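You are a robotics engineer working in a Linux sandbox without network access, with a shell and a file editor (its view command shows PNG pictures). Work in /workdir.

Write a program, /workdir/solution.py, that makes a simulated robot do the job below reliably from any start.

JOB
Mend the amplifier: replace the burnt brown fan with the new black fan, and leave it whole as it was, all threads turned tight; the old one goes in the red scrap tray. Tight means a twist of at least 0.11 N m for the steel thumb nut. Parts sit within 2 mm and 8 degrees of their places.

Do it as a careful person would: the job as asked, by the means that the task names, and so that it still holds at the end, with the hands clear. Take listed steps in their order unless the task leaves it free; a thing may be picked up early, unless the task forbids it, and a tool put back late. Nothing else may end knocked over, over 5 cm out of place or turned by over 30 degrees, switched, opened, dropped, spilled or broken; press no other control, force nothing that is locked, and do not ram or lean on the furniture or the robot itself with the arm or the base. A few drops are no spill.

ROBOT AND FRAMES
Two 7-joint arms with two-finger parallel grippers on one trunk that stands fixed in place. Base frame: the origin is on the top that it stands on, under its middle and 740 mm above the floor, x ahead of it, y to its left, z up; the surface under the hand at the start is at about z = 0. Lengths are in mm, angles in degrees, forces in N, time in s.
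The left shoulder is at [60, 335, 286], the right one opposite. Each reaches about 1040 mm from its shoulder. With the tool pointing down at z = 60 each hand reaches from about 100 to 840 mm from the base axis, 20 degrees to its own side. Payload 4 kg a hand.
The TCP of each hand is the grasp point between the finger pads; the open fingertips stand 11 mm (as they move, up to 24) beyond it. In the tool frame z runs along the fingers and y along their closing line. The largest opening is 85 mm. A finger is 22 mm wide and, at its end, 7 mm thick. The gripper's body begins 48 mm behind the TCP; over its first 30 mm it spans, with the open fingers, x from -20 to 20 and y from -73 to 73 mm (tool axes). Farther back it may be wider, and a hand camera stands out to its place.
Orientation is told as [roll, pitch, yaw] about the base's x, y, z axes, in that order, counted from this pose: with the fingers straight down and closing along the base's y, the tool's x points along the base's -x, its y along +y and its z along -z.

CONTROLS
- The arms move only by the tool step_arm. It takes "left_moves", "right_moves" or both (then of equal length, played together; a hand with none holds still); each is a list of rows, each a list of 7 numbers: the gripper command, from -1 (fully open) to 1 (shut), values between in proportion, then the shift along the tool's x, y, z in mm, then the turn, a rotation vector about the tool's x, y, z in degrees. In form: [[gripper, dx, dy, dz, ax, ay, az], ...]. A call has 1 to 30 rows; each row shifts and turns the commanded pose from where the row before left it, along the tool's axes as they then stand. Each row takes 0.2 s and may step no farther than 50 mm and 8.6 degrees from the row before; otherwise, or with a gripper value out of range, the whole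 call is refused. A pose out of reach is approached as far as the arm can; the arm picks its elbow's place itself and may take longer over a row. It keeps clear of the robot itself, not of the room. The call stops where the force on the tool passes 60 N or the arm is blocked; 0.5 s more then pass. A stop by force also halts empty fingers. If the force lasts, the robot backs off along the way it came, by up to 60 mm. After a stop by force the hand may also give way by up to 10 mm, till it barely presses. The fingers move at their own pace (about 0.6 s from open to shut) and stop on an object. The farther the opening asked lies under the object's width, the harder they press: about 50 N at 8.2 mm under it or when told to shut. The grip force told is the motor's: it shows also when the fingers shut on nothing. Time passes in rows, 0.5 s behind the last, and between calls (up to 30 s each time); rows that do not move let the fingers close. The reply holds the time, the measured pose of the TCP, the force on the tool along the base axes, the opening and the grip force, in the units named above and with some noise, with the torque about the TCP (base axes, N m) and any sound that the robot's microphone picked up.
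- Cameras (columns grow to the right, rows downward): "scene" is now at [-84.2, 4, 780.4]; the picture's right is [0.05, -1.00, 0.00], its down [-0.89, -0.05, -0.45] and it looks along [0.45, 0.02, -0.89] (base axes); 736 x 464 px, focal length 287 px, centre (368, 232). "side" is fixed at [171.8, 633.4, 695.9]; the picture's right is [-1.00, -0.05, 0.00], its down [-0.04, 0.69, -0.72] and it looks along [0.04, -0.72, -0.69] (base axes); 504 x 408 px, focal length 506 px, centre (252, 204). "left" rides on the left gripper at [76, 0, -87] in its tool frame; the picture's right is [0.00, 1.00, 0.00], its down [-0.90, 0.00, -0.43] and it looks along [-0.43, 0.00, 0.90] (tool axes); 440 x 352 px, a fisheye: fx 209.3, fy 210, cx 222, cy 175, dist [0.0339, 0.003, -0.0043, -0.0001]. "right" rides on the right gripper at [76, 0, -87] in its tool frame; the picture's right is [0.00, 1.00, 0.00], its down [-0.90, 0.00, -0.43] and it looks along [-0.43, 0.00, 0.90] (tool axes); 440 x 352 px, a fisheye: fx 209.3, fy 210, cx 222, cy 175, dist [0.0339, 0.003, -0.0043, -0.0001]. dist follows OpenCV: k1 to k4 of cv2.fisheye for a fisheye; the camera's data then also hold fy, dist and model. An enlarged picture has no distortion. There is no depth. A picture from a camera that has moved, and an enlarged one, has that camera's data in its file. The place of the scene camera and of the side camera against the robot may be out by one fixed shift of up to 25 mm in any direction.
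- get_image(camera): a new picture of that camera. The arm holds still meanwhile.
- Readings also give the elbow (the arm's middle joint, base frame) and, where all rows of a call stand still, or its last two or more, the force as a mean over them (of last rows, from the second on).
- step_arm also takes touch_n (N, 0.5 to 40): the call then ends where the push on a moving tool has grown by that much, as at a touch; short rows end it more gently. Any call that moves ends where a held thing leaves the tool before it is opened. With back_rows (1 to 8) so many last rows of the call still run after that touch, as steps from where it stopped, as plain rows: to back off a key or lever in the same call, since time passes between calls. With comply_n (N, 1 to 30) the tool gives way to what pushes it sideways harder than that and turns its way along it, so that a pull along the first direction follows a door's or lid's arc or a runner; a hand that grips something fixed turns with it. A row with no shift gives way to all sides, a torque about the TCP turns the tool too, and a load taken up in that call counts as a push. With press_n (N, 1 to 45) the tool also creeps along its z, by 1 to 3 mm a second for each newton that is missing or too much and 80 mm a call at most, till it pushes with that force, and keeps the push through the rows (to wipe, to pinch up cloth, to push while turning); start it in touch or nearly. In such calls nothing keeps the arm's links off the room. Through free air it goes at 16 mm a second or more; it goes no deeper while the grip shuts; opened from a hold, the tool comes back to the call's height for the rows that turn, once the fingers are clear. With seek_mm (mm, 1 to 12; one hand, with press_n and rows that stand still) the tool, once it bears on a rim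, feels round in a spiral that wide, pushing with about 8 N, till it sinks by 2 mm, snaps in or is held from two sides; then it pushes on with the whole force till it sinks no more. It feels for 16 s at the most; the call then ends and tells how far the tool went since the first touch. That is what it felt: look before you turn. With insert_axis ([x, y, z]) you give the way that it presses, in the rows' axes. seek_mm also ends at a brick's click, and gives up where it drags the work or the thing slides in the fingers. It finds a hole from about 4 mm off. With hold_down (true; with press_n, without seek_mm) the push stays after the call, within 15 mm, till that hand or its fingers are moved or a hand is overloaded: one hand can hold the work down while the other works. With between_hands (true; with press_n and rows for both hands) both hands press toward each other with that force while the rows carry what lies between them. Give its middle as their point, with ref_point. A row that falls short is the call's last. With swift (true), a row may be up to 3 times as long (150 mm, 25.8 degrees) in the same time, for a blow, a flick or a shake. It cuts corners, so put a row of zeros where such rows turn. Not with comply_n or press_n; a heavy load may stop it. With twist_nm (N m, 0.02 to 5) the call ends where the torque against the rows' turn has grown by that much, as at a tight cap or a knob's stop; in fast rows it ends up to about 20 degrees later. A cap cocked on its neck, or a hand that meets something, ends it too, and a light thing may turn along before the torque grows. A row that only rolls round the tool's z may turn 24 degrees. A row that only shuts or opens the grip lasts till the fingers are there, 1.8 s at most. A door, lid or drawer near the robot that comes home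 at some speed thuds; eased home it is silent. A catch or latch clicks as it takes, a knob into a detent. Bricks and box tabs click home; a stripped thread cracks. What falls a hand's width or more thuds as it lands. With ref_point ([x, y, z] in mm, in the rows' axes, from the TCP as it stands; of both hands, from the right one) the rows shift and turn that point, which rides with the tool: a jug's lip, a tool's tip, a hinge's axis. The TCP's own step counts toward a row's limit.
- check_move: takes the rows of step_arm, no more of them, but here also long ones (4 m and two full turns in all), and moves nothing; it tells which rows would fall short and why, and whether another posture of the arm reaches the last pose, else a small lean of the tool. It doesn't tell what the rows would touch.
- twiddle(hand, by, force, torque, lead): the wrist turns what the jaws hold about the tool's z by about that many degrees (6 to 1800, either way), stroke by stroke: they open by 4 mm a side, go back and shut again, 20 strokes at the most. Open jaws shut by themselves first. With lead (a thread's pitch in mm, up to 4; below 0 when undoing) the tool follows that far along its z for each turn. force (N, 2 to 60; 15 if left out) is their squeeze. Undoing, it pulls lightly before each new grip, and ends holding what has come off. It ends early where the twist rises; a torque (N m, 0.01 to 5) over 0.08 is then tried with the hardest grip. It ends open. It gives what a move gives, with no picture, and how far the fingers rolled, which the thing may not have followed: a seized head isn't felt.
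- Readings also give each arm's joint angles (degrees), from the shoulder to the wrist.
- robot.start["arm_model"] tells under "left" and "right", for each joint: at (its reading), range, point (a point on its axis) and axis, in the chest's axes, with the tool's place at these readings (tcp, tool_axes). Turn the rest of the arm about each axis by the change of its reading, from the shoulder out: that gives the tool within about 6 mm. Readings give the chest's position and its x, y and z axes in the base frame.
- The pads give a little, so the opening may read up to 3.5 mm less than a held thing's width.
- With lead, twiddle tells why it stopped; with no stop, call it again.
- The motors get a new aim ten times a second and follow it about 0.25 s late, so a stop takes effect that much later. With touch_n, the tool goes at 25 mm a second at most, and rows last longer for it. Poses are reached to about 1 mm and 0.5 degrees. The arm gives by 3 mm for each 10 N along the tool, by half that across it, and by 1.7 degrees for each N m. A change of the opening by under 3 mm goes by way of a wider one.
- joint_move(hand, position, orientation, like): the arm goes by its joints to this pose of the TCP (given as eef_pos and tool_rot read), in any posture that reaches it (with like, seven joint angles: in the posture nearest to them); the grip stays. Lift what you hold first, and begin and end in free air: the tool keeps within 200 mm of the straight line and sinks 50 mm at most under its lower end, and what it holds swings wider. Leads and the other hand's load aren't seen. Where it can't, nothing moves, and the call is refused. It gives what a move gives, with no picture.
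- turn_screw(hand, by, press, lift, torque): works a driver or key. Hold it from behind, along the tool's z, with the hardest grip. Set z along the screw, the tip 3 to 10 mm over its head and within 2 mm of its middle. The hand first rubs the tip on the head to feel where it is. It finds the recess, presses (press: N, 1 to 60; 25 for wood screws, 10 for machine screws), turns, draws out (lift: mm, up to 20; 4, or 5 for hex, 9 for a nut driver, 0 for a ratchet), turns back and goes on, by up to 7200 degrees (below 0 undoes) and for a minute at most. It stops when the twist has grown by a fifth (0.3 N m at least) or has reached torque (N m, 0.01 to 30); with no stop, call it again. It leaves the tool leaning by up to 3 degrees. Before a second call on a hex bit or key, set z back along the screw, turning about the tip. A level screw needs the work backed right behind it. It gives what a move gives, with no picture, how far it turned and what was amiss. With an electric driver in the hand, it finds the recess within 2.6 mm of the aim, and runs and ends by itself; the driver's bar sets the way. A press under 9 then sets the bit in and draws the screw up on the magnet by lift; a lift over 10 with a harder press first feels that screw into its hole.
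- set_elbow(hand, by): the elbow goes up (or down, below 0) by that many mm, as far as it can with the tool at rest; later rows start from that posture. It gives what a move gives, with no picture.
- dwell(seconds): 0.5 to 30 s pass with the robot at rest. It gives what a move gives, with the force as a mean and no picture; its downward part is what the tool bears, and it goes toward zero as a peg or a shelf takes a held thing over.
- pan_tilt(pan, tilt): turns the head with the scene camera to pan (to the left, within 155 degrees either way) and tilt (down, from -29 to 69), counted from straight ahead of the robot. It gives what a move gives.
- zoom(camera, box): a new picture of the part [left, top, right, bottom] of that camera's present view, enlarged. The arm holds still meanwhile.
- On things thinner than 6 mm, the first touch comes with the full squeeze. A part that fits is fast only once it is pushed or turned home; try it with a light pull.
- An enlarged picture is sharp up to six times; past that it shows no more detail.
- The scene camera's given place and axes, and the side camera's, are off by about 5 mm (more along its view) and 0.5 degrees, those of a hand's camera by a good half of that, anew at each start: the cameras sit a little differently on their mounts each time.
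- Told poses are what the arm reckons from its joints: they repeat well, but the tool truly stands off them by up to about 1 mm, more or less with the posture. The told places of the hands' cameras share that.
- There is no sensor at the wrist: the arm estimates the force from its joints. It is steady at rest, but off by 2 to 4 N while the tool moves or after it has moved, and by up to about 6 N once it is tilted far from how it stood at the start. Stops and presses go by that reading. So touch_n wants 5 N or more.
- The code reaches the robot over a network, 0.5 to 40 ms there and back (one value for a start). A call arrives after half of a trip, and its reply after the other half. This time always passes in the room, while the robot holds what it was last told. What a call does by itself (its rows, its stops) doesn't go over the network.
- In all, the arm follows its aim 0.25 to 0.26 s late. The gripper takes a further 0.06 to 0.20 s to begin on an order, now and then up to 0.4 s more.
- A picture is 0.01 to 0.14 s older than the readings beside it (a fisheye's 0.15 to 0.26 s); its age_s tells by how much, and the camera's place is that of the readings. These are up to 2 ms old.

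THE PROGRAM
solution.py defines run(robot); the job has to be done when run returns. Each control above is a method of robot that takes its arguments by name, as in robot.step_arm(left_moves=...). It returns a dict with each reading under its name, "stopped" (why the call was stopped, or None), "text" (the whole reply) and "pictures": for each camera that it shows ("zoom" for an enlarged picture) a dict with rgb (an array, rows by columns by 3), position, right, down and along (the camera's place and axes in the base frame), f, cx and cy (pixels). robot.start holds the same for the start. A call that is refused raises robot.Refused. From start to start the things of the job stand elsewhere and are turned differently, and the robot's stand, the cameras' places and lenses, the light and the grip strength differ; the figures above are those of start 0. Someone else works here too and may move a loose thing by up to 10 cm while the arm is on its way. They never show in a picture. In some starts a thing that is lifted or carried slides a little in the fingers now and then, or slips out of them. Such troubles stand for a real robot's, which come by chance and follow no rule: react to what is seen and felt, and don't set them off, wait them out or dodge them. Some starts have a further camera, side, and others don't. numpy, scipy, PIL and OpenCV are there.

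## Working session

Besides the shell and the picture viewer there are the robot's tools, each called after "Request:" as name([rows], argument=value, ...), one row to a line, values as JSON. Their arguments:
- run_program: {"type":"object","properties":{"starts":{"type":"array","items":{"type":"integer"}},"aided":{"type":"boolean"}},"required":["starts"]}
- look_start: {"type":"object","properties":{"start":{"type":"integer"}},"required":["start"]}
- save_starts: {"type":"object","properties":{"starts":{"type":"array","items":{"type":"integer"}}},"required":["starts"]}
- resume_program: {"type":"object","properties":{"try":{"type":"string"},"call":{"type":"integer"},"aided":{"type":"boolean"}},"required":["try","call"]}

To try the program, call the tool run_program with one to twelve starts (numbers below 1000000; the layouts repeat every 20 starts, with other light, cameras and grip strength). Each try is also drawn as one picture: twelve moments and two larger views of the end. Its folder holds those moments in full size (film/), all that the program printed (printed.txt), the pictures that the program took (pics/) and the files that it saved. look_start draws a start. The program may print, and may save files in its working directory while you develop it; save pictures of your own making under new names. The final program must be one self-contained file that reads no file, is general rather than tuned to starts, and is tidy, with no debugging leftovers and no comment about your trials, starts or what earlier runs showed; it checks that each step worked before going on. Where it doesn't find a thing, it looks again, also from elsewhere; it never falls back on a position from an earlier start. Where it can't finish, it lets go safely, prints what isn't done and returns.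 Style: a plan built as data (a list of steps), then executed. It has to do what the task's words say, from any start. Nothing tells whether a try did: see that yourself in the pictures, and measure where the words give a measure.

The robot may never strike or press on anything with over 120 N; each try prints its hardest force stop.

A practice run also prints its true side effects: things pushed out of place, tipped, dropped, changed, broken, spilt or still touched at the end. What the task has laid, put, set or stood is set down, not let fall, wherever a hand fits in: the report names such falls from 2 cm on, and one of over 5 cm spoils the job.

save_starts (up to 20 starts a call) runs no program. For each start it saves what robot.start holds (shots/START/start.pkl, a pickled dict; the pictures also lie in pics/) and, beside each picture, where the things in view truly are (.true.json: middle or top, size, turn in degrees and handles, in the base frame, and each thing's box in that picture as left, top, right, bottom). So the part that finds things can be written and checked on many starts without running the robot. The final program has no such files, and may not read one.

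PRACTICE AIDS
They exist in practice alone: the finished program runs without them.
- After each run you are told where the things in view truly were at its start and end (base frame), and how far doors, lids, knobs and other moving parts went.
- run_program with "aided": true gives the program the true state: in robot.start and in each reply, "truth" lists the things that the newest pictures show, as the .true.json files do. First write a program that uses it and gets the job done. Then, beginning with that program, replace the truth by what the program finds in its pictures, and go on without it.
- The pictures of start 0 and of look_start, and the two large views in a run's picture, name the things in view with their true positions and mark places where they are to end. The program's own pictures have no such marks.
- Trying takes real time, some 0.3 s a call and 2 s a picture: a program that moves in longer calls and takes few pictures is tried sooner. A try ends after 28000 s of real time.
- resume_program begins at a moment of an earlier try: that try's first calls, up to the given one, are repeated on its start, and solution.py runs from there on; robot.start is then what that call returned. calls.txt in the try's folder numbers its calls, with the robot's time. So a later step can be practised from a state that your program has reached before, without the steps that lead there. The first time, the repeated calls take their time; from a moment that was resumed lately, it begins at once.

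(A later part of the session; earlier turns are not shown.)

```bash
cd /workdir; sed -n 360,700p src/e_job.py; cat src/f_plan.py tail.py
```

```text
                    return self.handiest(hand, free, opening, thing), opening
        raise Trouble(f"the fingers can't get at the {thing}")

    def pick_up(self, thing, *goals):
        """Takes a thing that was just seen lying loose, with a hand that also reaches the goals."""
        hand = self.ready_hand(thing.position, *goals)
        grasp = self.choose_grasp(hand, thing)
        crowded = False
        if thing.shape is NUT:
            crowded = not self.centre(hand, thing, *grasp)
        else:
            self.straddle(hand, thing, *grasp)
        self.take(hand, thing)
        hand.move(raised(hand.pose, 12), 6.0)
        hand.rise(self.cruise)
        if crowded:
            self.put_aside(hand)
            raise Trouble(f"the {thing} had to be moved into the open first")
        return hand

    def check_hold(self, hand, slack=LOOSE_HOLD):
        """Looks how the load sits in the fingers; tells whether that was made out."""
        thing, shape = hand.load, hand.load.shape
        before = thing.pose
        view = hand.close_view(thing.position, shape.radius + 10)
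        guesses = [before @ pose((0, 0, -down), turn(hand.pose[:3, 1] @ before[:3, :3] * tip))
                   for tip in (0, -10, 10, -20, 20) for down in (0, 3, 6, -3, 9)]
        best, most = None, 0.0
        for guess in guesses:
            T, score = fit(view, shape.held or shape.edges, guess, slack, (), shape.tolerance)
            if score > most + 0.03:
                best, most = T, score
            if most > 0.85:
                break
        self.note(thing, view, best, most)
        if most > 0.65:
            thing.place(thing.like_before(best), hand)
        return most > 0.65

    def insist_on_hold(self, hand, tip):
        """Sets the load down, to be taken anew, if it hangs too low or tipped by over `tip` in the fingers."""
        thing = hand.load
        seen = self.check_hold(hand, thing.shape.held_slack)
        depth = fingertip(hand.gap) + thing.relative[2, 3]
        if not seen or depth < 0.33 * thing.shape.depth or tilt_of(thing.relative) > tip:
            self.put_aside(hand)
            raise Trouble(f"the {thing} had shifted in the fingers")

    def set_down(self, hand, goal, leeway=8.0):
        """Lowers the load until it stands, and lets go."""
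        thing = hand.load
        target = goal @ inverse(thing.relative)
        hand.travel(raised(target, leeway), self.cruise)
        if not hand.feel(raised(target, -leeway - 8)):
            raise Trouble(f"the {thing} found no ground")
        hand.open(thing.shape.width + 9)
        hand.move(raised(hand.pose, thing.shape.depth + 4), 6.0)
        hand.rise(self.cruise)

    def put_aside(self, hand):
        self.check_hold(hand)
        self.set_down(hand, self.free_spot(hand, hand.load))

    # -- taking the amplifier apart

    def lift_off(self, thing, *goals):
        """Draws the guard or a fan straight up off the studs."""
        hand = self.ready_hand(self.amplifier.position, *goals)
        self.locate_amplifier(hand)
        target = self.handiest(hand, [raised(self.grasp_pose(thing, yaw), 0.7) for yaw in (0, 90, 180, 270)])
        self.straddle(hand, thing, target, thing.shape.width + 12)
        seat = thing.relative
        self.take(hand, thing)
        hand.move(raised(hand.pose, STUD_HEIGHT + thing.shape.height - seat[2, 3] + 5), 5.0)
        if not self.amplifier_stayed(hand):
            hand.feel(target)
            hand.open(thing.shape.width + 12)
            thing.carrier, thing.relative = self.amplifier, seat
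            raise Trouble(f"the amplifier came up with the {thing}")
        hand.rise(self.cruise)
        return hand

    def amplifier_stayed(self, hand):
        T, _ = self.sight(hand, self.amplifier, 8)
        return T is not None and abs(T[2, 3] - self.ground - AMPLIFIER.height) < 3 and tilt_of(T) < 4

    def thread_left(self, nut):
        """How many degrees the nut is from its seat."""
        return (nut.relative[2, 3] - nut.seat[2, 3]) * 360 / PITCH

    def reach_for_nut(self, nut, spin):
        hand = self.ready_hand(self.amplifier.position)
        self.locate_amplifier(hand, spin)
        self.straddle(hand, nut, hand.at(self.grasp_pose(nut)[:3, 3], spin), NUT.width + 14)
        return hand

    def stroke(self, hand, nut, angle, press=PRESS):
        """Grips the nut on its stud as hard as the fingers can, bears down on it, turns it and follows its thread.

        Tells how far the hand sank besides: pads that slip round a tight nut also slide down it.
        """
        start = hand.at(self.grasp_pose(nut)[:3, 3], -angle / 2)
        hand.opening = NUT.width + 9
        if abs(hand.spin_at(start) - hand.spin) > 5:
            hand.roll_to(hand.spin_at(start))
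        rows = hand.rows_to(start, 2.0)
        hand.opening = 0.0
        stopped = hand.send(rows + [hand.row(), hand.row((0, 0, -press))])
        height, lead = hand.position[2], PITCH * angle / 360
        if stopped or hand.send(hand.roll_rows(angle, lead)):
            raise Trouble(f"the hand was stopped while it turned the {nut}")
        sunk = height + lead - hand.position[2]
        hand.send([hand.row((0, 0, press - sunk))])
        if abs(hand.gap - NUT.width) > 3:
            nut.place(nut.pose)
            raise Trouble(f"the {nut} isn't on its stud")
        nut.relative = raised(nut.relative, max(lead, nut.seat[2, 3] - nut.relative[2, 3]))
        return sunk

    def unscrew(self, nut):
        hand = self.reach_for_nut(nut, -SPIN_LIMIT)
        for spare in (100, 600, 1100):
            self.stroke(hand, nut, STROKE)
            while self.thread_left(nut) < THREAD_TURN + spare:
                self.stroke(hand, nut, STROKE)
            held = hand.pose
            hand.move(raised(held, 8), 3.0)
            if self.amplifier_stayed(hand):
                nut.place(hand.pose @ level((0, 0, NUT.depth - fingertip(NUT.width))), hand)
                hand.load = nut
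                hand.rise(self.cruise)
                return hand
            hand.move(held, 3.0)
        raise Trouble(f"the {nut} doesn't come off")

    def take_off(self, thing):
        """Takes a nut or the guard off the amplifier and lays it clear of it."""
        if thing.loose:
            self.locate_part(thing)
        if thing.carrier is self.amplifier:
            (self.unscrew if thing.shape is NUT else self.lift_off)(thing)
        elif thing.loose and self.at_amplifier(thing):
            self.pick_up(thing)
        if self.hand.load:
            self.put_aside(self.hand)
            self.locate_part(thing)
        if self.at_amplifier(thing):
            raise Trouble(f"the {thing} doesn't lie clear of the amplifier")

    def in_tray(self, thing):
        inside = apply(inverse(self.tray.pose), thing.position)
        return np.abs(inside[:2]).max() < 25 and inside[2] < 10

    def scrap(self, thing):
        """Lays the thing in the tray, unless it is seen to lie there."""
        if not self.hand.load:
            self.locate(self.tray)
        if thing.loose:
            self.locate_part(thing)
            if self.in_tray(thing):
                return
        if not self.hand.load:
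            (self.pick_up if thing.loose else self.lift_off)(thing, self.tray.position)
        hand = self.hand
        self.locate(self.tray, hand)
        self.check_hold(hand)
        floor = self.tray.pose @ level((0, 0, thing.shape.height - 18))
        goals = [floor @ level((0, 0, 0), yaw) @ inverse(thing.relative) for yaw in (0, 90, 180, 270)]
        self.set_down(hand, self.handiest(hand, goals) @ thing.relative, 12.0)
        self.locate(thing)
        if not self.in_tray(thing):
            raise Trouble(f"the {thing} doesn't lie in the tray")

    # -- putting it together

    def fit_on(self, thing):
        """Threads the new fan or the guard down the studs."""
        if thing.loose:
            self.locate_part(thing)
        if thing.loose:
            self.pick_up(thing, self.amplifier.position)
        if self.hand.load:
            hand = self.hand
            seats = [thing.seat @ level((0, 0, 0), yaw) for yaw in (0, 90, 180, 270)]
            poses = [self.amplifier.pose @ seat @ inverse(thing.relative) for seat in seats]
            as_it_was = thing is self.guard and abs(hand.spin_at(poses[0])) < SPIN_LIMIT
            best = poses[0] if as_it_was else self.handiest(hand, poses)
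            seat = next(seat for seat, T in zip(seats, poses) if T is best)
            self.locate_amplifier(hand, hand.spin_at(best))
            self.insist_on_hold(hand, 8)
            goal = self.amplifier.pose @ seat
            target, clear = goal @ inverse(thing.relative), STUD_HEIGHT + thing.shape.height - seat[2, 3] + 6
            hand.travel(raised(target, clear), self.cruise)
            if hand.touch_down(target, clear, 2.0) > target[2, 3] + 1.5:
                self.check_hold(hand)
            short = thing.position[2] - goal[2, 3]
            self.note(thing, "short", thing.position - goal[:3, 3])
            if short > 2.5:
                raise Trouble(f"the {thing} stopped {short:.0f} mm over its seat")
            hand.open(thing.shape.width + 12)
            thing.carrier, thing.relative = self.amplifier, seat
            hand.rise(self.cruise)
        self.check_seated(self.hand, thing)

    def check_seated(self, hand, thing):
        self.locate_amplifier(hand)
        T, _ = self.sight(hand, thing, 6)
        if T is None or apart(T[:3, 3], thing.position) > 2 or abs(T[2, 3] - thing.position[2]) > 3:
            raise Trouble(f"the {thing} isn't seen in its place")

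    def find_stud(self, hand, target):
        """Rests the nut's rim on the stud's tip, then feels for the place where it sinks lower than that."""
        beside = target @ level((0, 4, 0))
        hand.travel(raised(beside, 9), self.cruise)
        tip = hand.touch_down(beside, 9, 1.5)
        for offset in [(0, 0), *circle(1.0, 5)[0]]:
            hand.move(raised(hand.pose, 3))
            sunk = tip - hand.touch_down(target @ level((*offset, 0)), tip + 3 - target[2, 3], 1.0)
            self.note(hand.load, "sunk", np.r_[sunk, tip - target[2, 3], apply(inverse(target), hand.position)[:2]])
            if sunk > 1.2:
                return
            if sunk < -1.2:
                break
        raise Trouble(f"the {hand.load} didn't find its stud")

    def start_thread(self, nut):
        """Sets the nut on its stud and gives it a first turn, about its foot."""
        if nut.loose:
            self.locate(nut)
            self.pick_up(nut, self.amplifier.position)
        hand = self.hand
        self.locate_amplifier(hand, SPIN_LIMIT)
        self.insist_on_hold(hand, 4)
        start = raised(nut.seat, PITCH * THREAD_TURN / 360)
        mouth = apply(self.amplifier.pose @ start, -NUT.height * UP)
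        foot = apply(nut.relative, -NUT.height * UP)
        self.find_stud(hand, hand.at(mouth, SPIN_LIMIT) @ level(-foot))
        angle, count = 250, 30
        hand.send([hand.row((0, 0, -(1 + PITCH * angle / 360) / count), (0, 0, -angle / count))] * count,
                  ref_point=[float(v) for v in POINTING_DOWN @ foot])
        hand.load = None
        nut.carrier, nut.relative = self.amplifier, raised(start, -PITCH * angle / 360)
        return hand

    def screw_on(self, nut):
        hand = self.reach_for_nut(nut, SPIN_LIMIT) if nut.carrier is self.amplifier else self.start_thread(nut)
        while self.thread_left(nut) > 200:
            self.stroke(hand, nut, -min(self.thread_left(nut) - 100, STROKE))
        self.tighten(hand, nut)

    def tighten(self, hand, nut):
        """Turns the nut on until it has held against the hardest grip in two strokes, at about twice the twist asked for."""
        held = 0
        for _ in range(10):
            sunk = self.stroke(hand, nut, -FIRM_STROKE, FIRM_PRESS)
            self.note(nut, "firm", np.r_[sunk, hand.reading[hand.side + "_wrist_torque"][2], hand.reading[hand.side + "_wrist_force"][2]])
            held = held + 1 if sunk > 1.6 else 0
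            if held == 2:
                break
        else:
            raise Trouble(f"the {nut} doesn't get tight")
        hand.open(NUT.width + 9)
        hand.rise(self.cruise)
        self.locate_amplifier(hand)
        proud = self.feel_height(hand, nut.pose, 5) - nut.position[2]
        self.note(nut, "proud", proud)
        if proud > 1.5:
            raise Trouble(f"the {nut} is tight {proud:.1f} mm over its seat")

    def inspect(self):
        """Looks that the guard still sits in its place and the old fan lies in the tray."""
        self.check_seated(self.ready_hand(self.amplifier.position), self.guard)
        self.scrap(self.old_fan)

    # -- getting clear

    def back_off(self):
        """Takes the hand straight up, with the elbow raised; it lets go of anything but its load."""
        hand = self.hand
        if hand:
            if not hand.load:
                hand.open(max(hand.gap + 8, hand.opening))
            hand.lift_elbow()
            hand.rise(self.cruise, 8.0)

    def withdraw(self):
        if self.hand and self.hand.load:
            self.put_aside(self.hand)
        if self.hand:
            self.hand.rise(self.cruise + 120)


def solve_mount(sightings, height):
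    """The camera's correction, and the mark's pose, that make all sightings of the mark agree.

    sightings: (the camera's told pose, the mark's pose in the camera); height: the mark's, if known.
    """
    def poses(q):
        mount = pose(q[:3], turn(q[3:]))
        return mount, [told @ mount @ seen for told, seen in sightings]

    def misses(q):
        marks = poses(q)[1]
        places = np.array([T[:3, 3] for T in marks])
        leans = np.array([lean_of(T) for T in marks])
        anchor = 0.0 if height is None else places[:, 2].mean() - height
        return np.r_[(places - places.mean(0)).ravel() / 0.15, (leans - leans.mean(0)).ravel() / 0.2,
                     anchor / 0.1, q[:3] / 3.0, q[3:] / 0.4]

    mount, marks = poses(least_squares(misses, np.zeros(6)).x)
    if np.ptp([T[:3, 3] for T in marks], axis=0).max() > 2:
        raise Trouble("the views of the amplifier don't agree")
    yaw = yaw_of(marks[0]) + np.mean([wrap(yaw_of(T) - yaw_of(marks[0])) for T in marks])
    return mount, level(np.mean([T[:3, 3] for T in marks], axis=0), yaw)


def bare_ground(view, middle, cell=2.5):
    """Points of the ground around `middle`, and how far from each it stays plain and pale."""
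    points, seen, rgb, slopes = view.plan(middle, 240, cell)
    inner = cv2.erode(seen.astype(np.uint8), np.ones((3, 3))) > 0
    light = rgb.mean(2)
    plain = inner & (light > 0.55 * np.median(light[inner])) & (np.ptp(rgb, axis=2) < 0.45 * light)
    for name in ("light", "yellow"):
        slope = np.abs(slopes[name])
        plain &= slope < max(0.06 if name == "light" else 0.018, 4 * np.median(slope[inner]))
    return points, cell * cv2.distanceTransform(np.pad(plain, 1).astype(np.uint8), cv2.DIST_L2, 5)[1:-1, 1:-1]


# ---------------------------------------------------------------- the plan

PLAN = [
    # (what it is called, the action, the thing that it works on)
    ("find the things", Job.survey, None),
    ("undo the first nut", Job.take_off, "first nut"),
    ("undo the second nut", Job.take_off, "second nut"),
    ("lift off the guard", Job.take_off, "guard"),
    ("lay the old fan in the scrap tray", Job.scrap, "old fan"),
    ("fit the new fan", Job.fit_on, "new fan"),
    ("put the guard back", Job.fit_on, "guard"),
    ("screw the first nut tight", Job.screw_on, "first nut"),
    ("screw the second nut tight", Job.screw_on, "second nut"),
    ("look the work over", Job.inspect, None),
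]


TRIES = 6


def attempt(job, action, *arguments):
    """Runs an action; tells what went wrong, if anything."""
    try:
        action(job, *arguments)
    except (Trouble, job.robot.Refused) as trouble:
        return str(trouble)
    return None


def run(robot):
    job = Job(robot)
    for number, (title, action, name) in enumerate(PLAN):
        for _ in range(TRIES):
            trouble = attempt(job, action, *([job.things[name]] if name else []))
            if trouble is None:
                break
            print(f"Trying to {title}: {trouble}.")
            attempt(job, Job.back_off)
        else:
            print("Not done: " + "; ".join(step[0] for step in PLAN[number:]) + ".")
            break
    else:
        print("The amplifier is mended.")
    trouble = attempt(job, Job.withdraw)
    if trouble:
        print(f"Getting clear: {trouble}.")


# ======== development tail (never in the final program)
import pickle as _pk, time as _time
np.set_printoptions(precision=2, suppress=True, linewidth=220)
_LOG = []
_NAMES = {"amplifier": ("amplifier heat sink", 2), "scrap tray": ("red scrap tray", 11), "old fan": ("burnt brown fan", 10), "new fan": ("new black fan", 10),
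          "guard": ("grey fan guard", 4), "first nut": ("steel thumb nut", 9), "second nut": ("steel thumb nut", 9)}
class _Proxy:
    def __init__(s, robot):
        s._r = robot; s.truth = []; s.time = 0; s.calls = 0; s.last = None; s.start = robot.start; s.Refused = robot.Refused
    def __getattr__(s, n):
        f = getattr(s._r, n)
        def call(**k):
            r = f(**k); s.calls += 1
            s.time = r.get('time', s.time)
            if r.get('pictures'):
                s.truth = r.get('truth') or []; s.last = list(r['pictures'].values())[0]
            extra = [l for l in r['text'].split('\n') if l and not l.startswith(('right_', 'chest', 'head', 'left_', 'time', 'right joints allow', 'left joints allow'))]
            if extra and n not in ('zoom', 'get_image') and not (n == 'check_move' and 'every row' in r['text']) and not (k.get('touch_n') and 'force on the tool' in extra[0] and len(extra) == 1):
                print('  #%d %.0fs %s: %s' % (s.calls, s.time, n, ' | '.join(extra)[:260]))
            return r
        return call
def _note(job, thing, *a):
    R = job.robot; head = '  #%d %.0fs %s' % (R.calls, R.time, thing)
    if isinstance(a[0], str):
        print(head, a[0], np.round(a[1], 2))
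        return
    view, T, score = a
    name, up = _NAMES[thing.name]
    c = [t for t in R.truth if t['name'] == name and 'centre' in t]
    t = min(c, key=lambda t: np.linalg.norm(np.array(t['centre']) - (thing.position if T is None else T[:3, 3]))) if c else None
    s = head + (' HELD' if isinstance(thing.carrier, Hand) else '') + ' score %.2f' % score
    if T is not None:
        s += ' at %s yaw %.1f tilt %.1f' % (T[:3, 3], yaw_of(T), tilt_of(T))
        if isinstance(thing.carrier, Hand):
            d = inverse(thing.carrier.pose) @ T; s += ' inhand %s %s' % (d[:3, 3], lean_of(d)[:2])
        if t: s += ' ERR %s yaw %.1f (true tilt %s)' % (apply(T, (0, 0, -up)) - t['centre'], wrap(yaw_of(T) - t['yaw'], 90), t['tilt'])
    print(s)
    _LOG.append(dict(name=thing.name, pic=R.last, mount=inverse(view.told) @ view.camera, told=view.told, hidden=view.hidden_by, expected=thing.pose, T=T, score=score, truth=t, call=R.calls,
                     held=thing.carrier.pose if isinstance(thing.carrier, Hand) else None))
Job.note = _note
_wide = Hand.wide_view
def _w(h):
    v = _wide(h); R = h.robot
    _LOG.append(dict(name='wide', pic=R.last, mount=inverse(v.told) @ v.camera, told=v.told, hidden=v.hidden_by, truths=R.truth, call=R.calls, held=None, T=None, truth=None, score=0))
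    return v
Hand.wide_view = _w
_settle = Hand.settle
def _s(h, target):
    c = h.robot.calls; m0 = inverse(h.pose) @ target; _settle(h, target); m = inverse(h.pose) @ target
    if 0: print('     settle %d: %s %s -> %s %s j %s' % (h.robot.calls - c, m0[:3, 3], rotvec(m0[:3, :3]), m[:3, 3], rotvec(m[:3, :3]), h.reading[h.side + '_joint angles']))
Hand.settle = _s
_run = run
def _wrap(title, action):
    def go(job, *a):
        print('== %s  #%d %.0fs' % (title, job.robot.calls, job.robot.time))
        return action(job, *a)
    return go
PLAN[:] = [(s[0], _wrap(s[0], s[1]), *s[2:]) for s in PLAN]
def run(robot):
    t0 = _time.process_time(); P = _Proxy(robot)
    try: _run(P)
    finally:
        _pk.dump(_LOG, open('log.pkl', 'wb')); print('cpu %.0f' % (_time.process_time() - t0)); print('. ' * 400)
```

```bash
cd /workdir; cat show.sh; grep -n "" runs/026_start51/printed.txt | cut -c1-260 | sed -n '/second nut tight/,+45p' | head -80; ls runs/026_start51
```

```text
#!/bin/bash
grep -v -e '^\. \. ' -e '^\.\.\.\.' -e '^$' /workdir/runs/$1/printed.txt | sed -e 's/  */ /g' -e 's/amplifier/amp/' -e 's/score //' -e 's/(true tilt \([0-9]*\))/tt\1/' -e 's/\[ /[/g' | cut -c1-${2:-200}
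59:== screw the second nut tight  #329 556s
60:  #332 558s second nut score 0.93 at [259.62 217.07  24.64] yaw 12.3 tilt 0.0 ERR [ 0.62 -0.93 -0.36] yaw 17.3 (true tilt 0)
61:Trying to screw the second nut tight: the fingers didn't feel the ground beside the second nut.
62:  #339 567s set_elbow: right hand out of reach, approached as far as the arm can: row 1
63:== screw the second nut tight  #340 570s
64:  #347 573s check_move: right hand would fall short: row 5, 6 (row 5: joint 4 at its end (1 is at the shoulder); short by 10.0 mm and 1.0 degrees; no clear posture reaches the last pose from here; it does with the tool turned by [15.0, -3.0, 0.0] degrees ab
65:  #352 577s check_move: right hand would fall short: row 5, 6 (row 5: the arm would meet the robot's body; short by 73.0 mm and 5.0 degrees; no clear posture reaches the last pose from here; it does with the tool turned by [3.0, 30.0, 0.0] degrees about the
66:  #353 577s check_move: right hand would fall short: row 5, 6 (row 5: the arm would meet the robot's body; short by 73.0 mm and 5.0 degrees; no clear posture reaches the last pose from here; it does with the tool turned by [3.0, 30.0, 0.0] degrees about the
67:  #354 577s check_move: right hand would fall short: row 5, 6 (row 5: the arm would meet the other arm; short by 70.0 mm and 6.0 degrees; no clear posture reaches the last pose from here)
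68:  #355 577s check_move: right hand would fall short: row 5, 6 (row 5: the arm would meet the other arm; short by 60.0 mm and 4.0 degrees; no clear posture reaches the last pose from here; it does with the tool turned by [16.0, 25.0, 0.0] degrees about the b
69:  #364 584s second nut score 0.55 at [323.6  -79.14  25.11] yaw 12.3 tilt 0.0 ERR [ -25.4  -178.14  -65.89] yaw -24.7 (true tilt 0)
70:  #367 586s second nut score 0.45 at [360.85  87.48  25.12] yaw 12.3 tilt 0.0 ERR [ 11.85 -11.52 -65.88] yaw -24.7 (true tilt 0)
71:Trying to screw the second nut tight: the second nut wasn't found.
72:  #372 591s set_elbow: right hand out of reach, approached as far as the arm can: row 1
73:== screw the second nut tight  #372 591s
74:  #387 619s amplifier score 1.00 at [328.51 119.86  42.81] yaw -0.8 tilt 1.2 ERR [-1.47 -0.18 -2.19] yaw 0.2 (true tilt 0)
75:  #389 620s guard score 0.97 at [328.79 120.27  71.54] yaw -0.8 tilt 0.2 ERR [-1.22  0.27 -1.46] yaw 0.2 (true tilt 0)
76:  #392 625s guard score 0.95 at [329.7  120.08  71.75] yaw -0.9 tilt 0.1 ERR [-0.3   0.08 -1.25] yaw 0.1 (true tilt 0)
77:  #395 630s guard score 0.95 at [329.84 119.05  71.25] yaw -0.9 tilt 0.1 ERR [-0.16 -0.95 -1.75] yaw 0.1 (true tilt 0)
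78:  #398 634s guard score 0.99 at [328.64 118.87  71.25] yaw -0.8 tilt 0.1 ERR [-1.36 -1.13 -1.75] yaw 0.2 (true tilt 0)
79:  #401 639s second nut score 0.00
80:  #402 639s check_move: left hand would fall short: row 5, 6 (row 5: joint 4 at its end (1 is at the shoulder); short by 121.0 mm and 30.0 degrees; no clear posture reaches the last pose from here; it does with the tool turned by [-15.0, 26.0, 0.0] degrees 
81:  #403 639s check_move: left hand would fall short: row 5, 6 (row 5: joint 4 at its end (1 is at the shoulder); short by 158.0 mm and 43.0 degrees; no clear posture reaches the last pose from here)
82:  #404 639s check_move: left hand would fall short: row 5, 6 (row 5: joint 4 at its end (1 is at the shoulder); short by 118.0 mm and 28.0 degrees; no clear posture reaches the last pose from here)
83:  #405 639s check_move: left hand would fall short: row 5, 6 (row 5: joint 4 at its end (1 is at the shoulder); short by 173.0 mm and 53.0 degrees; no clear posture reaches the last pose from here)
84:  #406 639s check_move: left hand would fall short: row 5 (row 5: joint 4 at its end (1 is at the shoulder); short by 248.0 mm and 66.0 degrees; another posture of the arm reaches the last pose)
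85:  #407 639s check_move: left hand would fall short: row 5, 6 (row 5: joint 4 at its end (1 is at the shoulder); short by 245.0 mm and 73.0 degrees; no clear posture reaches the last pose from here; it does with the tool turned by [5.0, -14.0, 0.0] degrees a
86:  #408 639s check_move: left hand would fall short: row 5, 6 (row 5: joint 4 at its end (1 is at the shoulder); short by 241.0 mm and 64.0 degrees; another posture of the arm reaches the last pose)
87:  #409 639s check_move: left hand would fall short: row 5, 6 (row 5: joint 4 at its end (1 is at the shoulder); short by 292.0 mm and 82.0 degrees; another posture of the arm reaches the last pose)
88:  #415 644s second nut score 0.47 at [363.84 110.3   25.12] yaw 12.3 tilt 0.0 ERR [ 14.84  11.3  -65.88] yaw -24.7 (true tilt 0)
89:  #418 646s second nut score 0.68 at [317.44 -76.85  25.11] yaw 12.3 tilt 0.0 ERR [ -31.56 -175.85  -65.89] yaw -24.7 (true tilt 0)
90:  #421 647s second nut score 0.62 at [332.57 -82.07  25.12] yaw 12.3 tilt 0.0 ERR [ -16.43 -181.07  -65.88] yaw -24.7 (true tilt 0)
91:Trying to screw the second nut tight: the second nut wasn't found.
92:  #426 653s set_elbow: left hand out of reach, approached as far as the arm can: row 1
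93:== screw the second nut tight  #426 653s
94:  #432 657s second nut score 0.45 at [359.41 133.91  25.12] yaw 12.3 tilt 0.0 ERR [ 10.41  34.91 -65.88] yaw -24.7 (true tilt 0)
95:  #439 660s check_move: left hand would fall short: row 5, 6 (row 5: joint 4 at its end (1 is at the shoulder); short by 104.0 mm and 24.0 degrees; no clear posture reaches the last pose from here; it does with the tool turned by [-15.0, 26.0, 0.0] degrees 
96:  #440 660s check_move: left hand would fall short: row 5, 6 (row 5: joint 4 at its end (1 is at the shoulder); short by 152.0 mm and 38.0 degrees; no clear posture reaches the last pose from here)
97:  #441 660s check_move: left hand would fall short: row 5, 6 (row 5: joint 4 at its end (1 is at the shoulder); short by 104.0 mm and 21.0 degrees; no clear posture reaches the last pose from here)
98:  #442 660s check_move: left hand would fall short: row 5, 6 (row 5: joint 4 at its end (1 is at the shoulder); short by 155.0 mm and 51.0 degrees; no clear posture reaches the last pose from here)
99:  #443 660s check_move: left hand would fall short: row 5 (row 5: joint 4 at its end (1 is at the shoulder); short by 172.0 mm and 48.0 degrees; another posture of the arm reaches the last pose)
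100:  #444 660s check_move: left hand would fall short: row 5, 6 (row 5: joint 4 at its end (1 is at the shoulder); short by 217.0 mm and 69.0 degrees; no clear posture reaches the last pose from here; it does with the tool turned by [5.0, -14.0, 0.0] degrees 
101:  #445 660s check_move: left hand would fall short: row 5 (row 5: joint 4 at its end (1 is at the shoulder); short by 166.0 mm and 47.0 degrees; another posture of the arm reaches the last pose)
102:  #446 660s check_move: left hand would fall short: row 5, 6 (row 5: joint 4 at its end (1 is at the shoulder); short by 241.0 mm and 71.0 degrees; another posture of the arm reaches the last pose)
103:  #452 665s second nut score 0.53 at [363.   109.9   25.12] yaw 12.3 tilt 0.0 ERR [ 14.    10.9  -65.88] yaw -24.7 (true tilt 0)
104:  #455 667s second nut score 0.60 at [304.18 -87.82  25.12] yaw 12.3 tilt 0.0 ERR [ -44.82 -186.82  -65.88] yaw -24.7 (true tilt 0)
105:Trying to screw the second nut tight: the second nut wasn't found.
106:  #460 671s set_elbow: left hand out of reach, approached as far as the arm can: row 1
107:== screw the second nut tight  #460 671s
108:  #466 674s second nut score 0.38 at [359.63 134.02  25.12] yaw 12.3 tilt 0.0 ERR [ 10.63  35.02 -65.88] yaw -24.7 (true tilt 0)
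109:  #473 678s check_move: left hand would fall short: row 5, 6 (row 5: joint 4 at its end (1 is at the shoulder); short by 104.0 mm and 24.0 degrees; no clear posture reaches the last pose from here; it does with the tool turned by [4.0, 15.0, 0.0] degrees a
110:  #474 678s check_move: left hand would fall short: row 5, 6 (row 5: joint 4 at its end (1 is at the shoulder); short by 139.0 mm and 35.0 degrees; no clear posture reaches the last pose from here)
111:  #475 678s check_move: left hand would fall short: row 5, 6 (row 5: joint 4 at its end (1 is at the shoulder); short by 105.0 mm and 22.0 degrees; no clear posture reaches the last pose from here)
112:  #476 678s check_move: left hand would fall short: row 5, 6 (row 5: joint 4 at its end (1 is at the shoulder); short by 155.0 mm and 51.0 degrees; no clear posture reaches the last pose from here)
113:  #477 678s check_move: left hand would fall short: row 5 (row 5: joint 4 at its end (1 is at the shoulder); short by 172.0 mm and 48.0 degrees; another posture of the arm reaches the last pose)
114:  #478 678s check_move: left hand would fall short: row 5, 6 (row 5: joint 4 at its end (1 is at the shoulder); short by 198.0 mm and 63.0 degrees; no clear posture reaches the last pose from here; it does with the tool turned by [5.0, -14.0, 0.0] degrees 
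115:  #479 678s check_move: left hand would fall short: row 5 (row 5: joint 4 at its end (1 is at the shoulder); short by 166.0 mm and 47.0 degrees; another posture of the arm reaches the last pose)
116:  #480 678s check_move: left hand would fall short: row 5, 6 (row 5: joint 4 at its end (1 is at the shoulder); short by 241.0 mm and 71.0 degrees; another posture of the arm reaches the last pose)
117:  #486 683s second nut score 0.60 at [363.93 110.97  25.12] yaw 12.3 tilt 0.0 ERR [ 14.93  11.97 -65.88] yaw -24.7 (true tilt 0)
118:  #489 684s second nut score 0.47 at [314.38 -77.52  25.12] yaw 12.3 tilt 0.0 ERR [ -34.62 -176.52  -65.88] yaw -24.7 (true tilt 0)
119:Trying to screw the second nut tight: the second nut wasn't found.
120:  #494 689s set_elbow: left hand out of reach, approached as far as the arm can: row 1
121:== screw the second nut tight  #494 689s
122:  #500 692s second nut score 0.38 at [360.01 133.74  25.12] yaw 12.3 tilt 0.0 ERR [ 11.01  34.74 -65.88] yaw -24.7 (true tilt 0)
123:  #507 696s check_move: left hand would fall short: row 5, 6 (row 5: joint 4 at its end (1 is at the shoulder); short by 105.0 mm and 25.0 degrees; no clear posture reaches the last pose from here; it does with the tool turned by [-16.0, 26.0, 0.0] degrees
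124:  #508 696s check_move: left hand would fall short: row 5, 6 (row 5: joint 4 at its end (1 is at the shoulder); short by 139.0 mm and 35.0 degrees; no clear posture reaches the last pose from here)
125:  #509 696s check_move: left hand would fall short: row 5, 6 (row 5: joint 4 at its end (1 is at the shoulder); short by 107.0 mm and 22.0 degrees; no clear posture reaches the last pose from here)
126:  #510 696s check_move: left hand would fall short: row 5, 6 (row 5: joint 4 at its end (1 is at the shoulder); short by 149.0 mm and 49.0 degrees; no clear posture reaches the last pose from here)
127:  #511 696s check_move: left hand would fall short: row 5 (row 5: joint 4 at its end (1 is at the shoulder); short by 172.0 mm and 48.0 degrees; another posture of the arm reaches the last pose)
128:  #512 696s check_move: left hand would fall short: row 5, 6 (row 5: joint 4 at its end (1 is at the shoulder); short by 198.0 mm and 63.0 degrees; no clear posture reaches the last pose from here; it does with the tool turned by [5.0, -14.0, 0.0] degrees 
129:  #513 696s check_move: left hand would fall short: row 5 (row 5: joint 4 at its end (1 is at the shoulder); short by 166.0 mm and 47.0 degrees; another posture of the arm reaches the last pose)
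130:  #514 696s check_move: left hand would fall short: row 5, 6 (row 5: joint 4 at its end (1 is at the shoulder); short by 248.0 mm and 73.0 degrees; another posture of the arm reaches the last pose)
131:  #520 701s second nut score 0.57 at [364.02 110.12  25.12] yaw 12.3 tilt 0.0 ERR [ 15.02  11.12 -65.88] yaw -24.7 (true tilt 0)
132:  #523 702s second nut score 0.57 at [314.88 -76.54  25.11] yaw 12.3 tilt 0.0 ERR [ -34.12 -175.54  -65.89] yaw -24.7 (true tilt 0)
133:  #526 704s second nut score 0.65 at [331.6  -81.96  25.12] yaw 12.3 tilt 0.0 ERR [ -17.4  -180.96  -65.88] yaw -24.7 (true tilt 0)
134:Trying to screw the second nut tight: the second nut wasn't found.
135:  #531 708s set_elbow: left hand out of reach, approached as far as the arm can: row 1
136:Not done: screw the second nut tight; look the work over.
137:cpu 45
138:. . . . . . . . . . . . . . . . . . . . . . . . . . . . . . . . . . . . . . . . . . . . . . . . . . . . . . . . . . . . . . . . . . . . . . . . . . . . . . . . . . . . . . . . . . . . . . . . . . . . . . . . . . . . . . . . . . . . . . . . . . . . . . . . 
calls.txt
film
film.png
log.pkl
pics
printed.txt
solution.py
```

```bash
cd /workdir; grep -n "==\|Trying\|second nut" runs/026_start51/printed.txt | cut -c1-220 | head -50
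```

```text
1:== find the things  #0 0s
7:== undo the first nut  #24 50s
13:== undo the second nut  #82 165s
17:  #129 271s second nut HELD score 0.94 at [310.28 139.92 120.15] yaw 12.4 tilt 0.1 inhand [ 1.15 -0.01 -9.45] [-0.14 -0.31] ERR [ 1.28 -0.1  -0.85] yaw 18.4 (true tilt 1)
18:  #141 284s second nut score 0.97 at [259.5  217.15  24.64] yaw 12.3 tilt 0.0 ERR [ 0.5   0.15 -0.36] yaw 17.3 (true tilt 0)
19:== lift off the guard  #141 284s
25:== lay the old fan in the scrap tray  #166 308s
33:== fit the new fan  #197 342s
41:== put the guard back  #224 372s
49:== screw the first nut tight  #249 399s
59:== screw the second nut tight  #329 556s
60:  #332 558s second nut score 0.93 at [259.62 217.07  24.64] yaw 12.3 tilt 0.0 ERR [ 0.62 -0.93 -0.36] yaw 17.3 (true tilt 0)
61:Trying to screw the second nut tight: the fingers didn't feel the ground beside the second nut.
63:== screw the second nut tight  #340 570s
69:  #364 584s second nut score 0.55 at [323.6  -79.14  25.11] yaw 12.3 tilt 0.0 ERR [ -25.4  -178.14  -65.89] yaw -24.7 (true tilt 0)
70:  #367 586s second nut score 0.45 at [360.85  87.48  25.12] yaw 12.3 tilt 0.0 ERR [ 11.85 -11.52 -65.88] yaw -24.7 (true tilt 0)
71:Trying to screw the second nut tight: the second nut wasn't found.
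73:== screw the second nut tight  #372 591s
79:  #401 639s second nut score 0.00
88:  #415 644s second nut score 0.47 at [363.84 110.3   25.12] yaw 12.3 tilt 0.0 ERR [ 14.84  11.3  -65.88] yaw -24.7 (true tilt 0)
89:  #418 646s second nut score 0.68 at [317.44 -76.85  25.11] yaw 12.3 tilt 0.0 ERR [ -31.56 -175.85  -65.89] yaw -24.7 (true tilt 0)
90:  #421 647s second nut score 0.62 at [332.57 -82.07  25.12] yaw 12.3 tilt 0.0 ERR [ -16.43 -181.07  -65.88] yaw -24.7 (true tilt 0)
91:Trying to screw the second nut tight: the second nut wasn't found.
93:== screw the second nut tight  #426 653s
94:  #432 657s second nut score 0.45 at [359.41 133.91  25.12] yaw 12.3 tilt 0.0 ERR [ 10.41  34.91 -65.88] yaw -24.7 (true tilt 0)
103:  #452 665s second nut score 0.53 at [363.   109.9   25.12] yaw 12.3 tilt 0.0 ERR [ 14.    10.9  -65.88] yaw -24.7 (true tilt 0)
104:  #455 667s second nut score 0.60 at [304.18 -87.82  25.12] yaw 12.3 tilt 0.0 ERR [ -44.82 -186.82  -65.88] yaw -24.7 (true tilt 0)
105:Trying to screw the second nut tight: the second nut wasn't found.
107:== screw the second nut tight  #460 671s
108:  #466 674s second nut score 0.38 at [359.63 134.02  25.12] yaw 12.3 tilt 0.0 ERR [ 10.63  35.02 -65.88] yaw -24.7 (true tilt 0)
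117:  #486 683s second nut score 0.60 at [363.93 110.97  25.12] yaw 12.3 tilt 0.0 ERR [ 14.93  11.97 -65.88] yaw -24.7 (true tilt 0)
118:  #489 684s second nut score 0.47 at [314.38 -77.52  25.12] yaw 12.3 tilt 0.0 ERR [ -34.62 -176.52  -65.88] yaw -24.7 (true tilt 0)
119:Trying to screw the second nut tight: the second nut wasn't found.
121:== screw the second nut tight  #494 689s
122:  #500 692s second nut score 0.38 at [360.01 133.74  25.12] yaw 12.3 tilt 0.0 ERR [ 11.01  34.74 -65.88] yaw -24.7 (true tilt 0)
131:  #520 701s second nut score 0.57 at [364.02 110.12  25.12] yaw 12.3 tilt 0.0 ERR [ 15.02  11.12 -65.88] yaw -24.7 (true tilt 0)
132:  #523 702s second nut score 0.57 at [314.88 -76.54  25.11] yaw 12.3 tilt 0.0 ERR [ -34.12 -175.54  -65.89] yaw -24.7 (true tilt 0)
133:  #526 704s second nut score 0.65 at [331.6  -81.96  25.12] yaw 12.3 tilt 0.0 ERR [ -17.4  -180.96  -65.88] yaw -24.7 (true tilt 0)
134:Trying to screw the second nut tight: the second nut wasn't found.
136:Not done: screw the second nut tight; look the work over.
```

```bash
cd /workdir; sed -n '325,345p' runs/026_start51/calls.txt | cut -c1-700; sed -n '130,141p' runs/026_start51/calls.txt | cut -c1-400
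```

```text
325 550.4 s check_move
326 552.3 s step_arm
327 553.4 s step_arm
328 555.1 s step_arm
329 556.0 s step_arm
330 556.1 s check_move
331 558.4 s step_arm
332 558.4 s zoom
333 558.6 s check_move
334 559.7 s step_arm
335 560.9 s step_arm
336 562.8 s step_arm
337 564.5 s step_arm
338 565.4 s step_arm
339 567.2 s set_elbow
340 570.1 s step_arm
341 570.2 s check_move
342 571.1 s step_arm
343 571.2 s get_image
344 571.5 s check_move
345 573.1 s step_arm
130 271.1 s get_image
131 271.3 s check_move
132 272.8 s step_arm
133 274.2 s step_arm
134 276.1 s step_arm
135 278.2 s step_arm
136 279.7 s step_arm
137 281.2 s step_arm
138 282.6 s step_arm
139 282.6 s check_move
140 284.1 s step_arm
141 284.1 s zoom
```

```bash
cd /workdir; cp solution.py v/solution_026.py; cat > solution.py <<'E'
def run(robot):
    print(robot.start['text'])
    r = robot.step_arm(right_moves=[[0.26,0,0,3,0,0,0]]*12, touch_n=6)
    print(r['text'])
    print('. '*400)
E
```

```text
(no output)
```

Request:
resume_program(try="026_start51", call=337)

```text
start 51: the program ran to its end; ended at 566 s after 1 calls; force stops 0; side effects: amp board is still touched; picture: runs/027_start51/film.png
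truly, at the start (base frame, mm): new black fan middle [202.0, 158.0, 16.0], turned 163.0 degrees; grey fan guard middle [329.0, 120.0, 69.0], turned -90.0 degrees; steel thumb nut middle [309.0, 140.0, 82.0], turned -90.0 degrees; steel thumb nut middle [349.0, 100.0, 82.0], turned -90.0 degrees; burnt brown fan middle [329.0, 120.0, 55.0], turned -90.0 degrees; red scrap tray top [319.0, -95.0, 11.0], turned -90.0 degrees; red trackball ball middle [576.0, 495.0, 24.0], turned -17.0 degrees; small white dish middle [576.0, 495.0, 10.0], turned -17.0 degrees; red scrap tray middle [319.0, -95.0, 18.0], turned -90.0 degrees; amplifier heat sink middle [329.0, 120.0, 43.0], turned -90.0 degrees; beige work board middle [319.0, 120.0, 6.0], turned -90.0 degrees; teal t-shirt middle [328.0, 618.0, 44.0], its own corners (two of the hem, then the upper outer ends) [[235.0, 610.0, 3.0], [339.0, 636.0, 2.0], [248.0, 492.0, 12.0], [260.0, 677.0, 1.0]], the middle of its top edge [438.0, 586.0, 4.0], 12% lying open; folded teal t-shirt middle [330.0, -353.0, 29.0], turned -179.0 degrees
truly, at the end (base frame, mm): new black fan middle [329.0, 119.0, 55.0], turned 179.0 degrees; grey fan guard middle [330.0, 120.0, 69.0], turned -91.0 degrees; steel thumb nut middle [259.0, 218.0, 16.0], turned 85.0 degrees; steel thumb nut middle [349.0, 99.0, 82.0], turned 127.0 degrees; burnt brown fan middle [320.0, -93.0, 21.0], turned -180.0 degrees; red scrap tray top [319.0, -94.0, 11.0], turned -90.0 degrees; beige work board middle [319.0, 121.0, 6.0], turned -90.0 degrees; amplifier heat sink middle [330.0, 120.0, 43.0], turned -91.0 degrees; red scrap tray middle [319.0, -94.0, 18.0], turned -90.0 degrees; teal t-shirt middle [328.0, 618.0, 44.0], its own corners (two of the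 hem, then the upper outer ends) [[235.0, 610.0, 3.0], [339.0, 636.0, 2.0], [248.0, 492.0, 12.0], [260.0, 677.0, 1.0]], the middle of its top edge [438.0, 586.0, 4.0], 12% lying open; red trackball ball middle [576.0, 495.0, 24.0], turned -17.0 degrees; small white dish middle [576.0, 495.0, 10.0], turned -17.0 degrees
_grasp_force: 0.0
left_joint angles: [-27.4, 4.7, -7.6, 95.7, 0.9, 79.7, 89.7]
left_elbow: [87.0, 349.8, 705.1]
right_eef_pos: [260.0, 218.1, 46.6]
right_tool_rot: [0.0, -0.1, 162.4]
right_wrist_force: [0.7, 2.6, 4.3]
right_wrist_torque: [-0.28, 0.11, -0.25]
right_finger_gap: 31.7
right_grasp_force: 0.0
right_joint angles: [91.5, 58.0, 44.3, 75.9, -41.9, 62.6, -59.3]
right_elbow: [58.0, 29.2, 505.0]
right joints allow a turn about the tool's z of: [130.0, -300.0]
chest position: [-0.0, -0.1, 285.8]
chest axes: [[1.0, 0.0, 0.0], [0.0, 1.0, 0.0], [0.0, 0.0, 1.0]]
head pan, tilt: [6.6, 63.1]
stopped in row 5 (right hand): the force on the tool changed by as much as was asked; the commanded pose now lies on the row's line, as far along as the tool got
time: 566.5
left_eef_pos: [380.0, 449.6, 339.6]
left_tool_rot: [0.0, -0.2, 110.0]
left_wrist_force: [-1.7, -0.8, 0.4]
left_wrist_torque: [0.31, -0.02, 0.07]
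left_finger_gap: 85.3
left_grasp_force: 0.1
left_joint angles: [-27.4, 4.7, -7.6, 95.7, 0.9, 79.7, 89.7]
left_elbow: [87.0, 349.8, 705.1]
right_eef_pos: [259.4, 217.6, 30.5]
right_tool_rot: [0.0, -0.1, 162.4]
right_wrist_force: [0.1, 3.3, 3.1]
right_wrist_torque: [-0.35, 0.07, -0.11]
right_finger_gap: 31.7
right_grasp_force: 0.0
right_joint angles: [91.2, 59.3, 43.3, 76.4, -42.6, 60.9, -59.0]
right_elbow: [59.1, 33.9, 497.0]
right joints allow a turn about the tool's z of: [130.0, -300.0]
chest position: [-0.0, -0.1, 285.8]
chest axes: [[1.0, 0.0, 0.0], [0.0, 1.0, 0.0], [0.0, 0.0, 1.0]]
head pan, tilt: [6.6, 63.1]
stopped in row 7 (right hand): the force on the tool changed by as much as was asked; the commanded pose now lies on the row's line, as far along as the tool got
. . . . . . . . . . . . . . . . . . . . . . . . . . . . . . . . . . . . . . . . . . . . . . . . . . . . . . . . . . . . . . . . . . . . . . . . . . . . . . . . . . . . . . . . . . . . . . . . . . . . . . . . . . . . . . . . . . . . . . . . . . . . . . . . . . . . . . . . . . . . . . . . . . . . . . . . . . . . . . . . . . . . . . . . . . . . . . . . . . . . . . . . . . . . . . . . . . . . . . . . . . . . . . . . . . . . . . . . . . . . . . . . . . . . . . . . . . . . . . . . . . . . . . . . . . . . . . . . . . . . . . . . . . . . . . . . . . . . . . . . . . . . . . . . . . . . . . . . . . . . . . . . . . . . . . . . . . . . . . . . . . . . . . . . . . . . . . . . . . . . . . . . . . . . . . . . . . . . . . . . . . . . . . . . . . . . . . . . . . . . . . . . . . . . . . . . . . . . . . . .
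```

```bash
cd /workdir; ./show.sh 026_start1 230 | sed -n '/== fit the new/,/== put the guard/p'; echo; ./show.sh 026_start48 230 | sed -n '/== fit the new/,/== put the guard/p';  ./show.sh 026_start48 230 | sed -n '/== screw the first/,/== screw the second/p'; echo; ./show.sh 026_start25 230 | grep -B6 -A6 Trying
```

```text
== fit the new fan #201 335s
 #204 339s new fan 0.84 at [191.3 212.35 25.07] yaw -35.3 tilt 8.3 ERR [1.74 0.26 0.17] yaw -0.3 tt8
 #209 348s new fan 0.95 at [189.64 212.84 24.41] yaw -35.3 tilt 8.5 ERR [0.11 0.78 -0.48] yaw -0.3 tt8
 #219 359s amp 1.00 at [329.4 20.46 45.82] yaw -0.1 tilt 0.3 ERR [1.41 0.46 0.82] yaw -0.1 tt0
 #220 359s new fan HELD 0.77 at [331.32 -28.37 122.65] yaw -94.5 tilt 1.7 inhand [-0.8 -0.23 -8.45] [1.66 0.22] ERR [0.61 -0.34 -0.35] yaw -0.5 tt2
 #226 367s new fan HELD 0.80 at [328.78 20.01 84.69] yaw -89.8 tilt 0.3 inhand [-0.76 -0.07 -8.51] [1.84 0.12] ERR [0.82 -0.02 -0.31] yaw -0.8 tt0
 #226 367s new fan short [-0.62 -0.45 18.99]
Trying to fit the new fan: the new fan stopped 19 mm over its seat.
 #227 369s set_elbow: right hand out of reach, approached as far as the arm can: row 1
== fit the new fan #228 370s
 #232 372s amp 1.00 at [329.44 19.82 46.08] yaw 0.0 tilt 0.2 ERR [0.44 -0.18 1.08] yaw 0.0 tt0
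 #233 372s new fan HELD 0.78 at [329.29 -29.05 122.27] yaw -94.3 tilt 1.7 inhand [-0.87 -0.12 -8.03] [1.96 0.54] ERR [0.58 -0.01 0.27] yaw -0.3 tt1
 #236 380s new fan short [0.64 -0.47 -0.33]
 #241 383s amp 1.00 at [329.64 19.7 45.47] yaw -0.0 tilt 0.3 ERR [0.65 -0.3 0.47] yaw -0.0 tt0
 #242 383s new fan 0.92 at [330.05 19.43 65.3 ] yaw -90.0 tilt 0.4 ERR [0.98 0.4 0.31] yaw -0.0 tt0
== put the guard back #242 383s

== fit the new fan #199 340s
 #202 342s new fan 0.93 at [234.15 146.27 26.68] yaw 21.2 tilt 0.2 ERR [0.11 -0.73 -0.32] yaw 0.2 tt0
 #207 347s new fan 0.96 at [234.69 146.2 26.28] yaw 21.3 tilt 0.1 ERR [0.7 -0.82 -0.72] yaw 0.3 tt0
 #217 358s amp 1.00 at [330.97 70.9 45.21] yaw -0.7 tilt 0.4 ERR [0.98 0.91 0.21] yaw 0.3 tt0
 #218 358s new fan HELD 0.79 at [330.3 19.59 121.53] yaw -4.2 tilt 0.3 inhand [0.21 0.18 -8.37] [0.06 -0.03] ERR [1.35 -0.4 -1.47] yaw -0.2 tt1
 #222 363s new fan HELD 0.77 at [330.5 70.39 97.8 ] yaw -0.4 tilt 0.3 inhand [0.36 0.23 -8.5 ] [0.34 0.05] ERR [0.52 -0.65 -1.2 ] yaw -0.4 tt0
 #222 363s new fan short [-0.47 -0.5 33. ]
Trying to fit the new fan: the new fan stopped 33 mm over its seat.
 #223 365s set_elbow: right hand out of reach, approached as far as the arm can: row 1
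== fit the new fan #224 366s
 #228 367s amp 1.00 at [330.46 69.99 44.63] yaw -0.6 tilt 0.4 ERR [0.47 -0.01 -0.37] yaw 0.4 tt0
 #229 367s new fan HELD 0.69 at [330.53 20.29 120.44] yaw -4.1 tilt 0.5 inhand [0.4 0.26 -8.76] [0.47 -0.04] ERR [0.62 -0.7 -1.56] yaw -0.1 tt1
 #232 376s new fan short [-0.33 -0.11 -1.06]
 #237 379s amp 0.99 at [330.69 69.7 45.15] yaw -0.6 tilt 0.4 ERR [0.7 -0.29 0.15] yaw 0.4 tt0
 #238 379s new fan 0.92 at [330.47 69.94 64.53] yaw -0.7 tilt 0.2 ERR [0.43 -1.08 -0.47] yaw 0.3 tt0
== put the guard back #238 379s
== screw the first nut tight #263 406s
 #266 409s first nut 1.00 at [326.74 189.14 24.31] yaw 3.1 tilt 0.0 ERR [-0.26 -0.86 -0.69] yaw 6.1 tt0
 #284 433s amp 1.00 at [329.6 69.97 44.14] yaw -0.6 tilt 0.2 ERR [-0.4 -0.04 -0.86] yaw 0.4 tt0
 #285 433s first nut HELD 0.89 at [359.04 72.54 125.34] yaw 93.7 tilt 19.8 inhand [-0.46 -0.01 -4.96] [0. 19.72] ERR [-4.01 -0.69 4.88] yaw 6.7 tt0
 #286 433s first nut HELD 0.94 at [359.81 72.83 121.63] yaw 93.7 tilt 0.7 inhand [0.34 0.24 -8.67] [0.31 0.58] ERR [-0.3 -0.16 0.63] yaw 6.7 tt0
Trying to screw the first nut tight: the first nut had shifted in the fingers.
 #297 449s set_elbow: right hand out of reach, approached as far as the arm can: row 1
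== screw the first nut tight #297 449s
 #300 450s first nut 0.97 at [330.39 189.82 25.83] yaw 93.7 tilt 0.0 ERR [1.39 -1.18 0.83] yaw 6.7 tt0
 #317 473s amp 1.00 at [329.73 69.75 44.48] yaw -0.6 tilt 0.3 ERR [-0.28 -0.26 -0.52] yaw 0.4 tt0
 #318 473s first nut HELD 0.93 at [359.59 72.86 120.59] yaw 93.9 tilt 0.4 inhand [-0.05 0.01 -9.41] [0.59 0.53] ERR [0.53 -1.09 0.59] yaw 6.9 tt0
 #326 484s first nut sunk [2.3 3.07 0.46 -0.27]
 #359 572s first nut firm [0.55 -0.13 -0.4 ]
 #363 579s first nut firm [2.85 0.05 0.4 ]
 #367 587s first nut firm [3.15 0.06 -0.2 ]
 #372 590s amp 1.00 at [329.51 69.18 44.74] yaw -2.7 tilt 0.1 ERR [-0.49 -0.82 -0.26] yaw 0.3 tt0
 #378 598s first nut proud -0.2
== screw the second nut tight #378 598s

 #233 365s amp 1.00 at [329.21 71.15 45.67] yaw 0.7 tilt 0.3 ERR [0.21 1.16 0.67] yaw -0.3 tt0
 #234 365s new fan 0.96 at [329.12 71.36 65.63] yaw -89.2 tilt 0.2 ERR [0.12 1.39 0.63] yaw -0.2 tt0
== put the guard back #234 365s
 #237 367s guard 0.99 at [178.9 78.8 9.03] yaw -122.8 tilt 0.6 ERR [-0.12 1.83 1.03] yaw 0.2 tt0
 #242 373s guard 0.99 at [179.43 78.61 8.17] yaw -122.9 tilt 0.2 ERR [0.41 1.61 0.17] yaw 0.1 tt0
 #249 385s step_arm: stopped in row 8 (right hand): the held thing left the tool; the commanded pose is now the measured one
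Trying to put the guard back: the guard slipped out of the fingers.
 #251 389s set_elbow: right hand out of reach, approached as far as the arm can: row 1
== put the guard back #252 390s
 #258 398s guard 0.99 at [337.12 69.21 82.06] yaw -3.6 tilt 21.4 ERR [1.06 0.75 0.33] yaw 0.4 tt21
 #263 404s guard 0.98 at [336.95 69.39 81.43] yaw -3.5 tilt 21.5 ERR [0.85 0.93 -0.29] yaw 0.5 tt21
 #270 411s amp 1.00 at [329.9 70.59 45.65] yaw 0.7 tilt 0.4 ERR [0.91 0.58 0.65] yaw -0.3 tt0
 #271 411s guard HELD 0.91 at [330.2 21.64 115.88] yaw -2.8 tilt 2.2 inhand [-0.01 0.03 -14.02] [-1.98 -0.34] ERR [1.05 0.6 0.88] yaw 0.2 tt2
```

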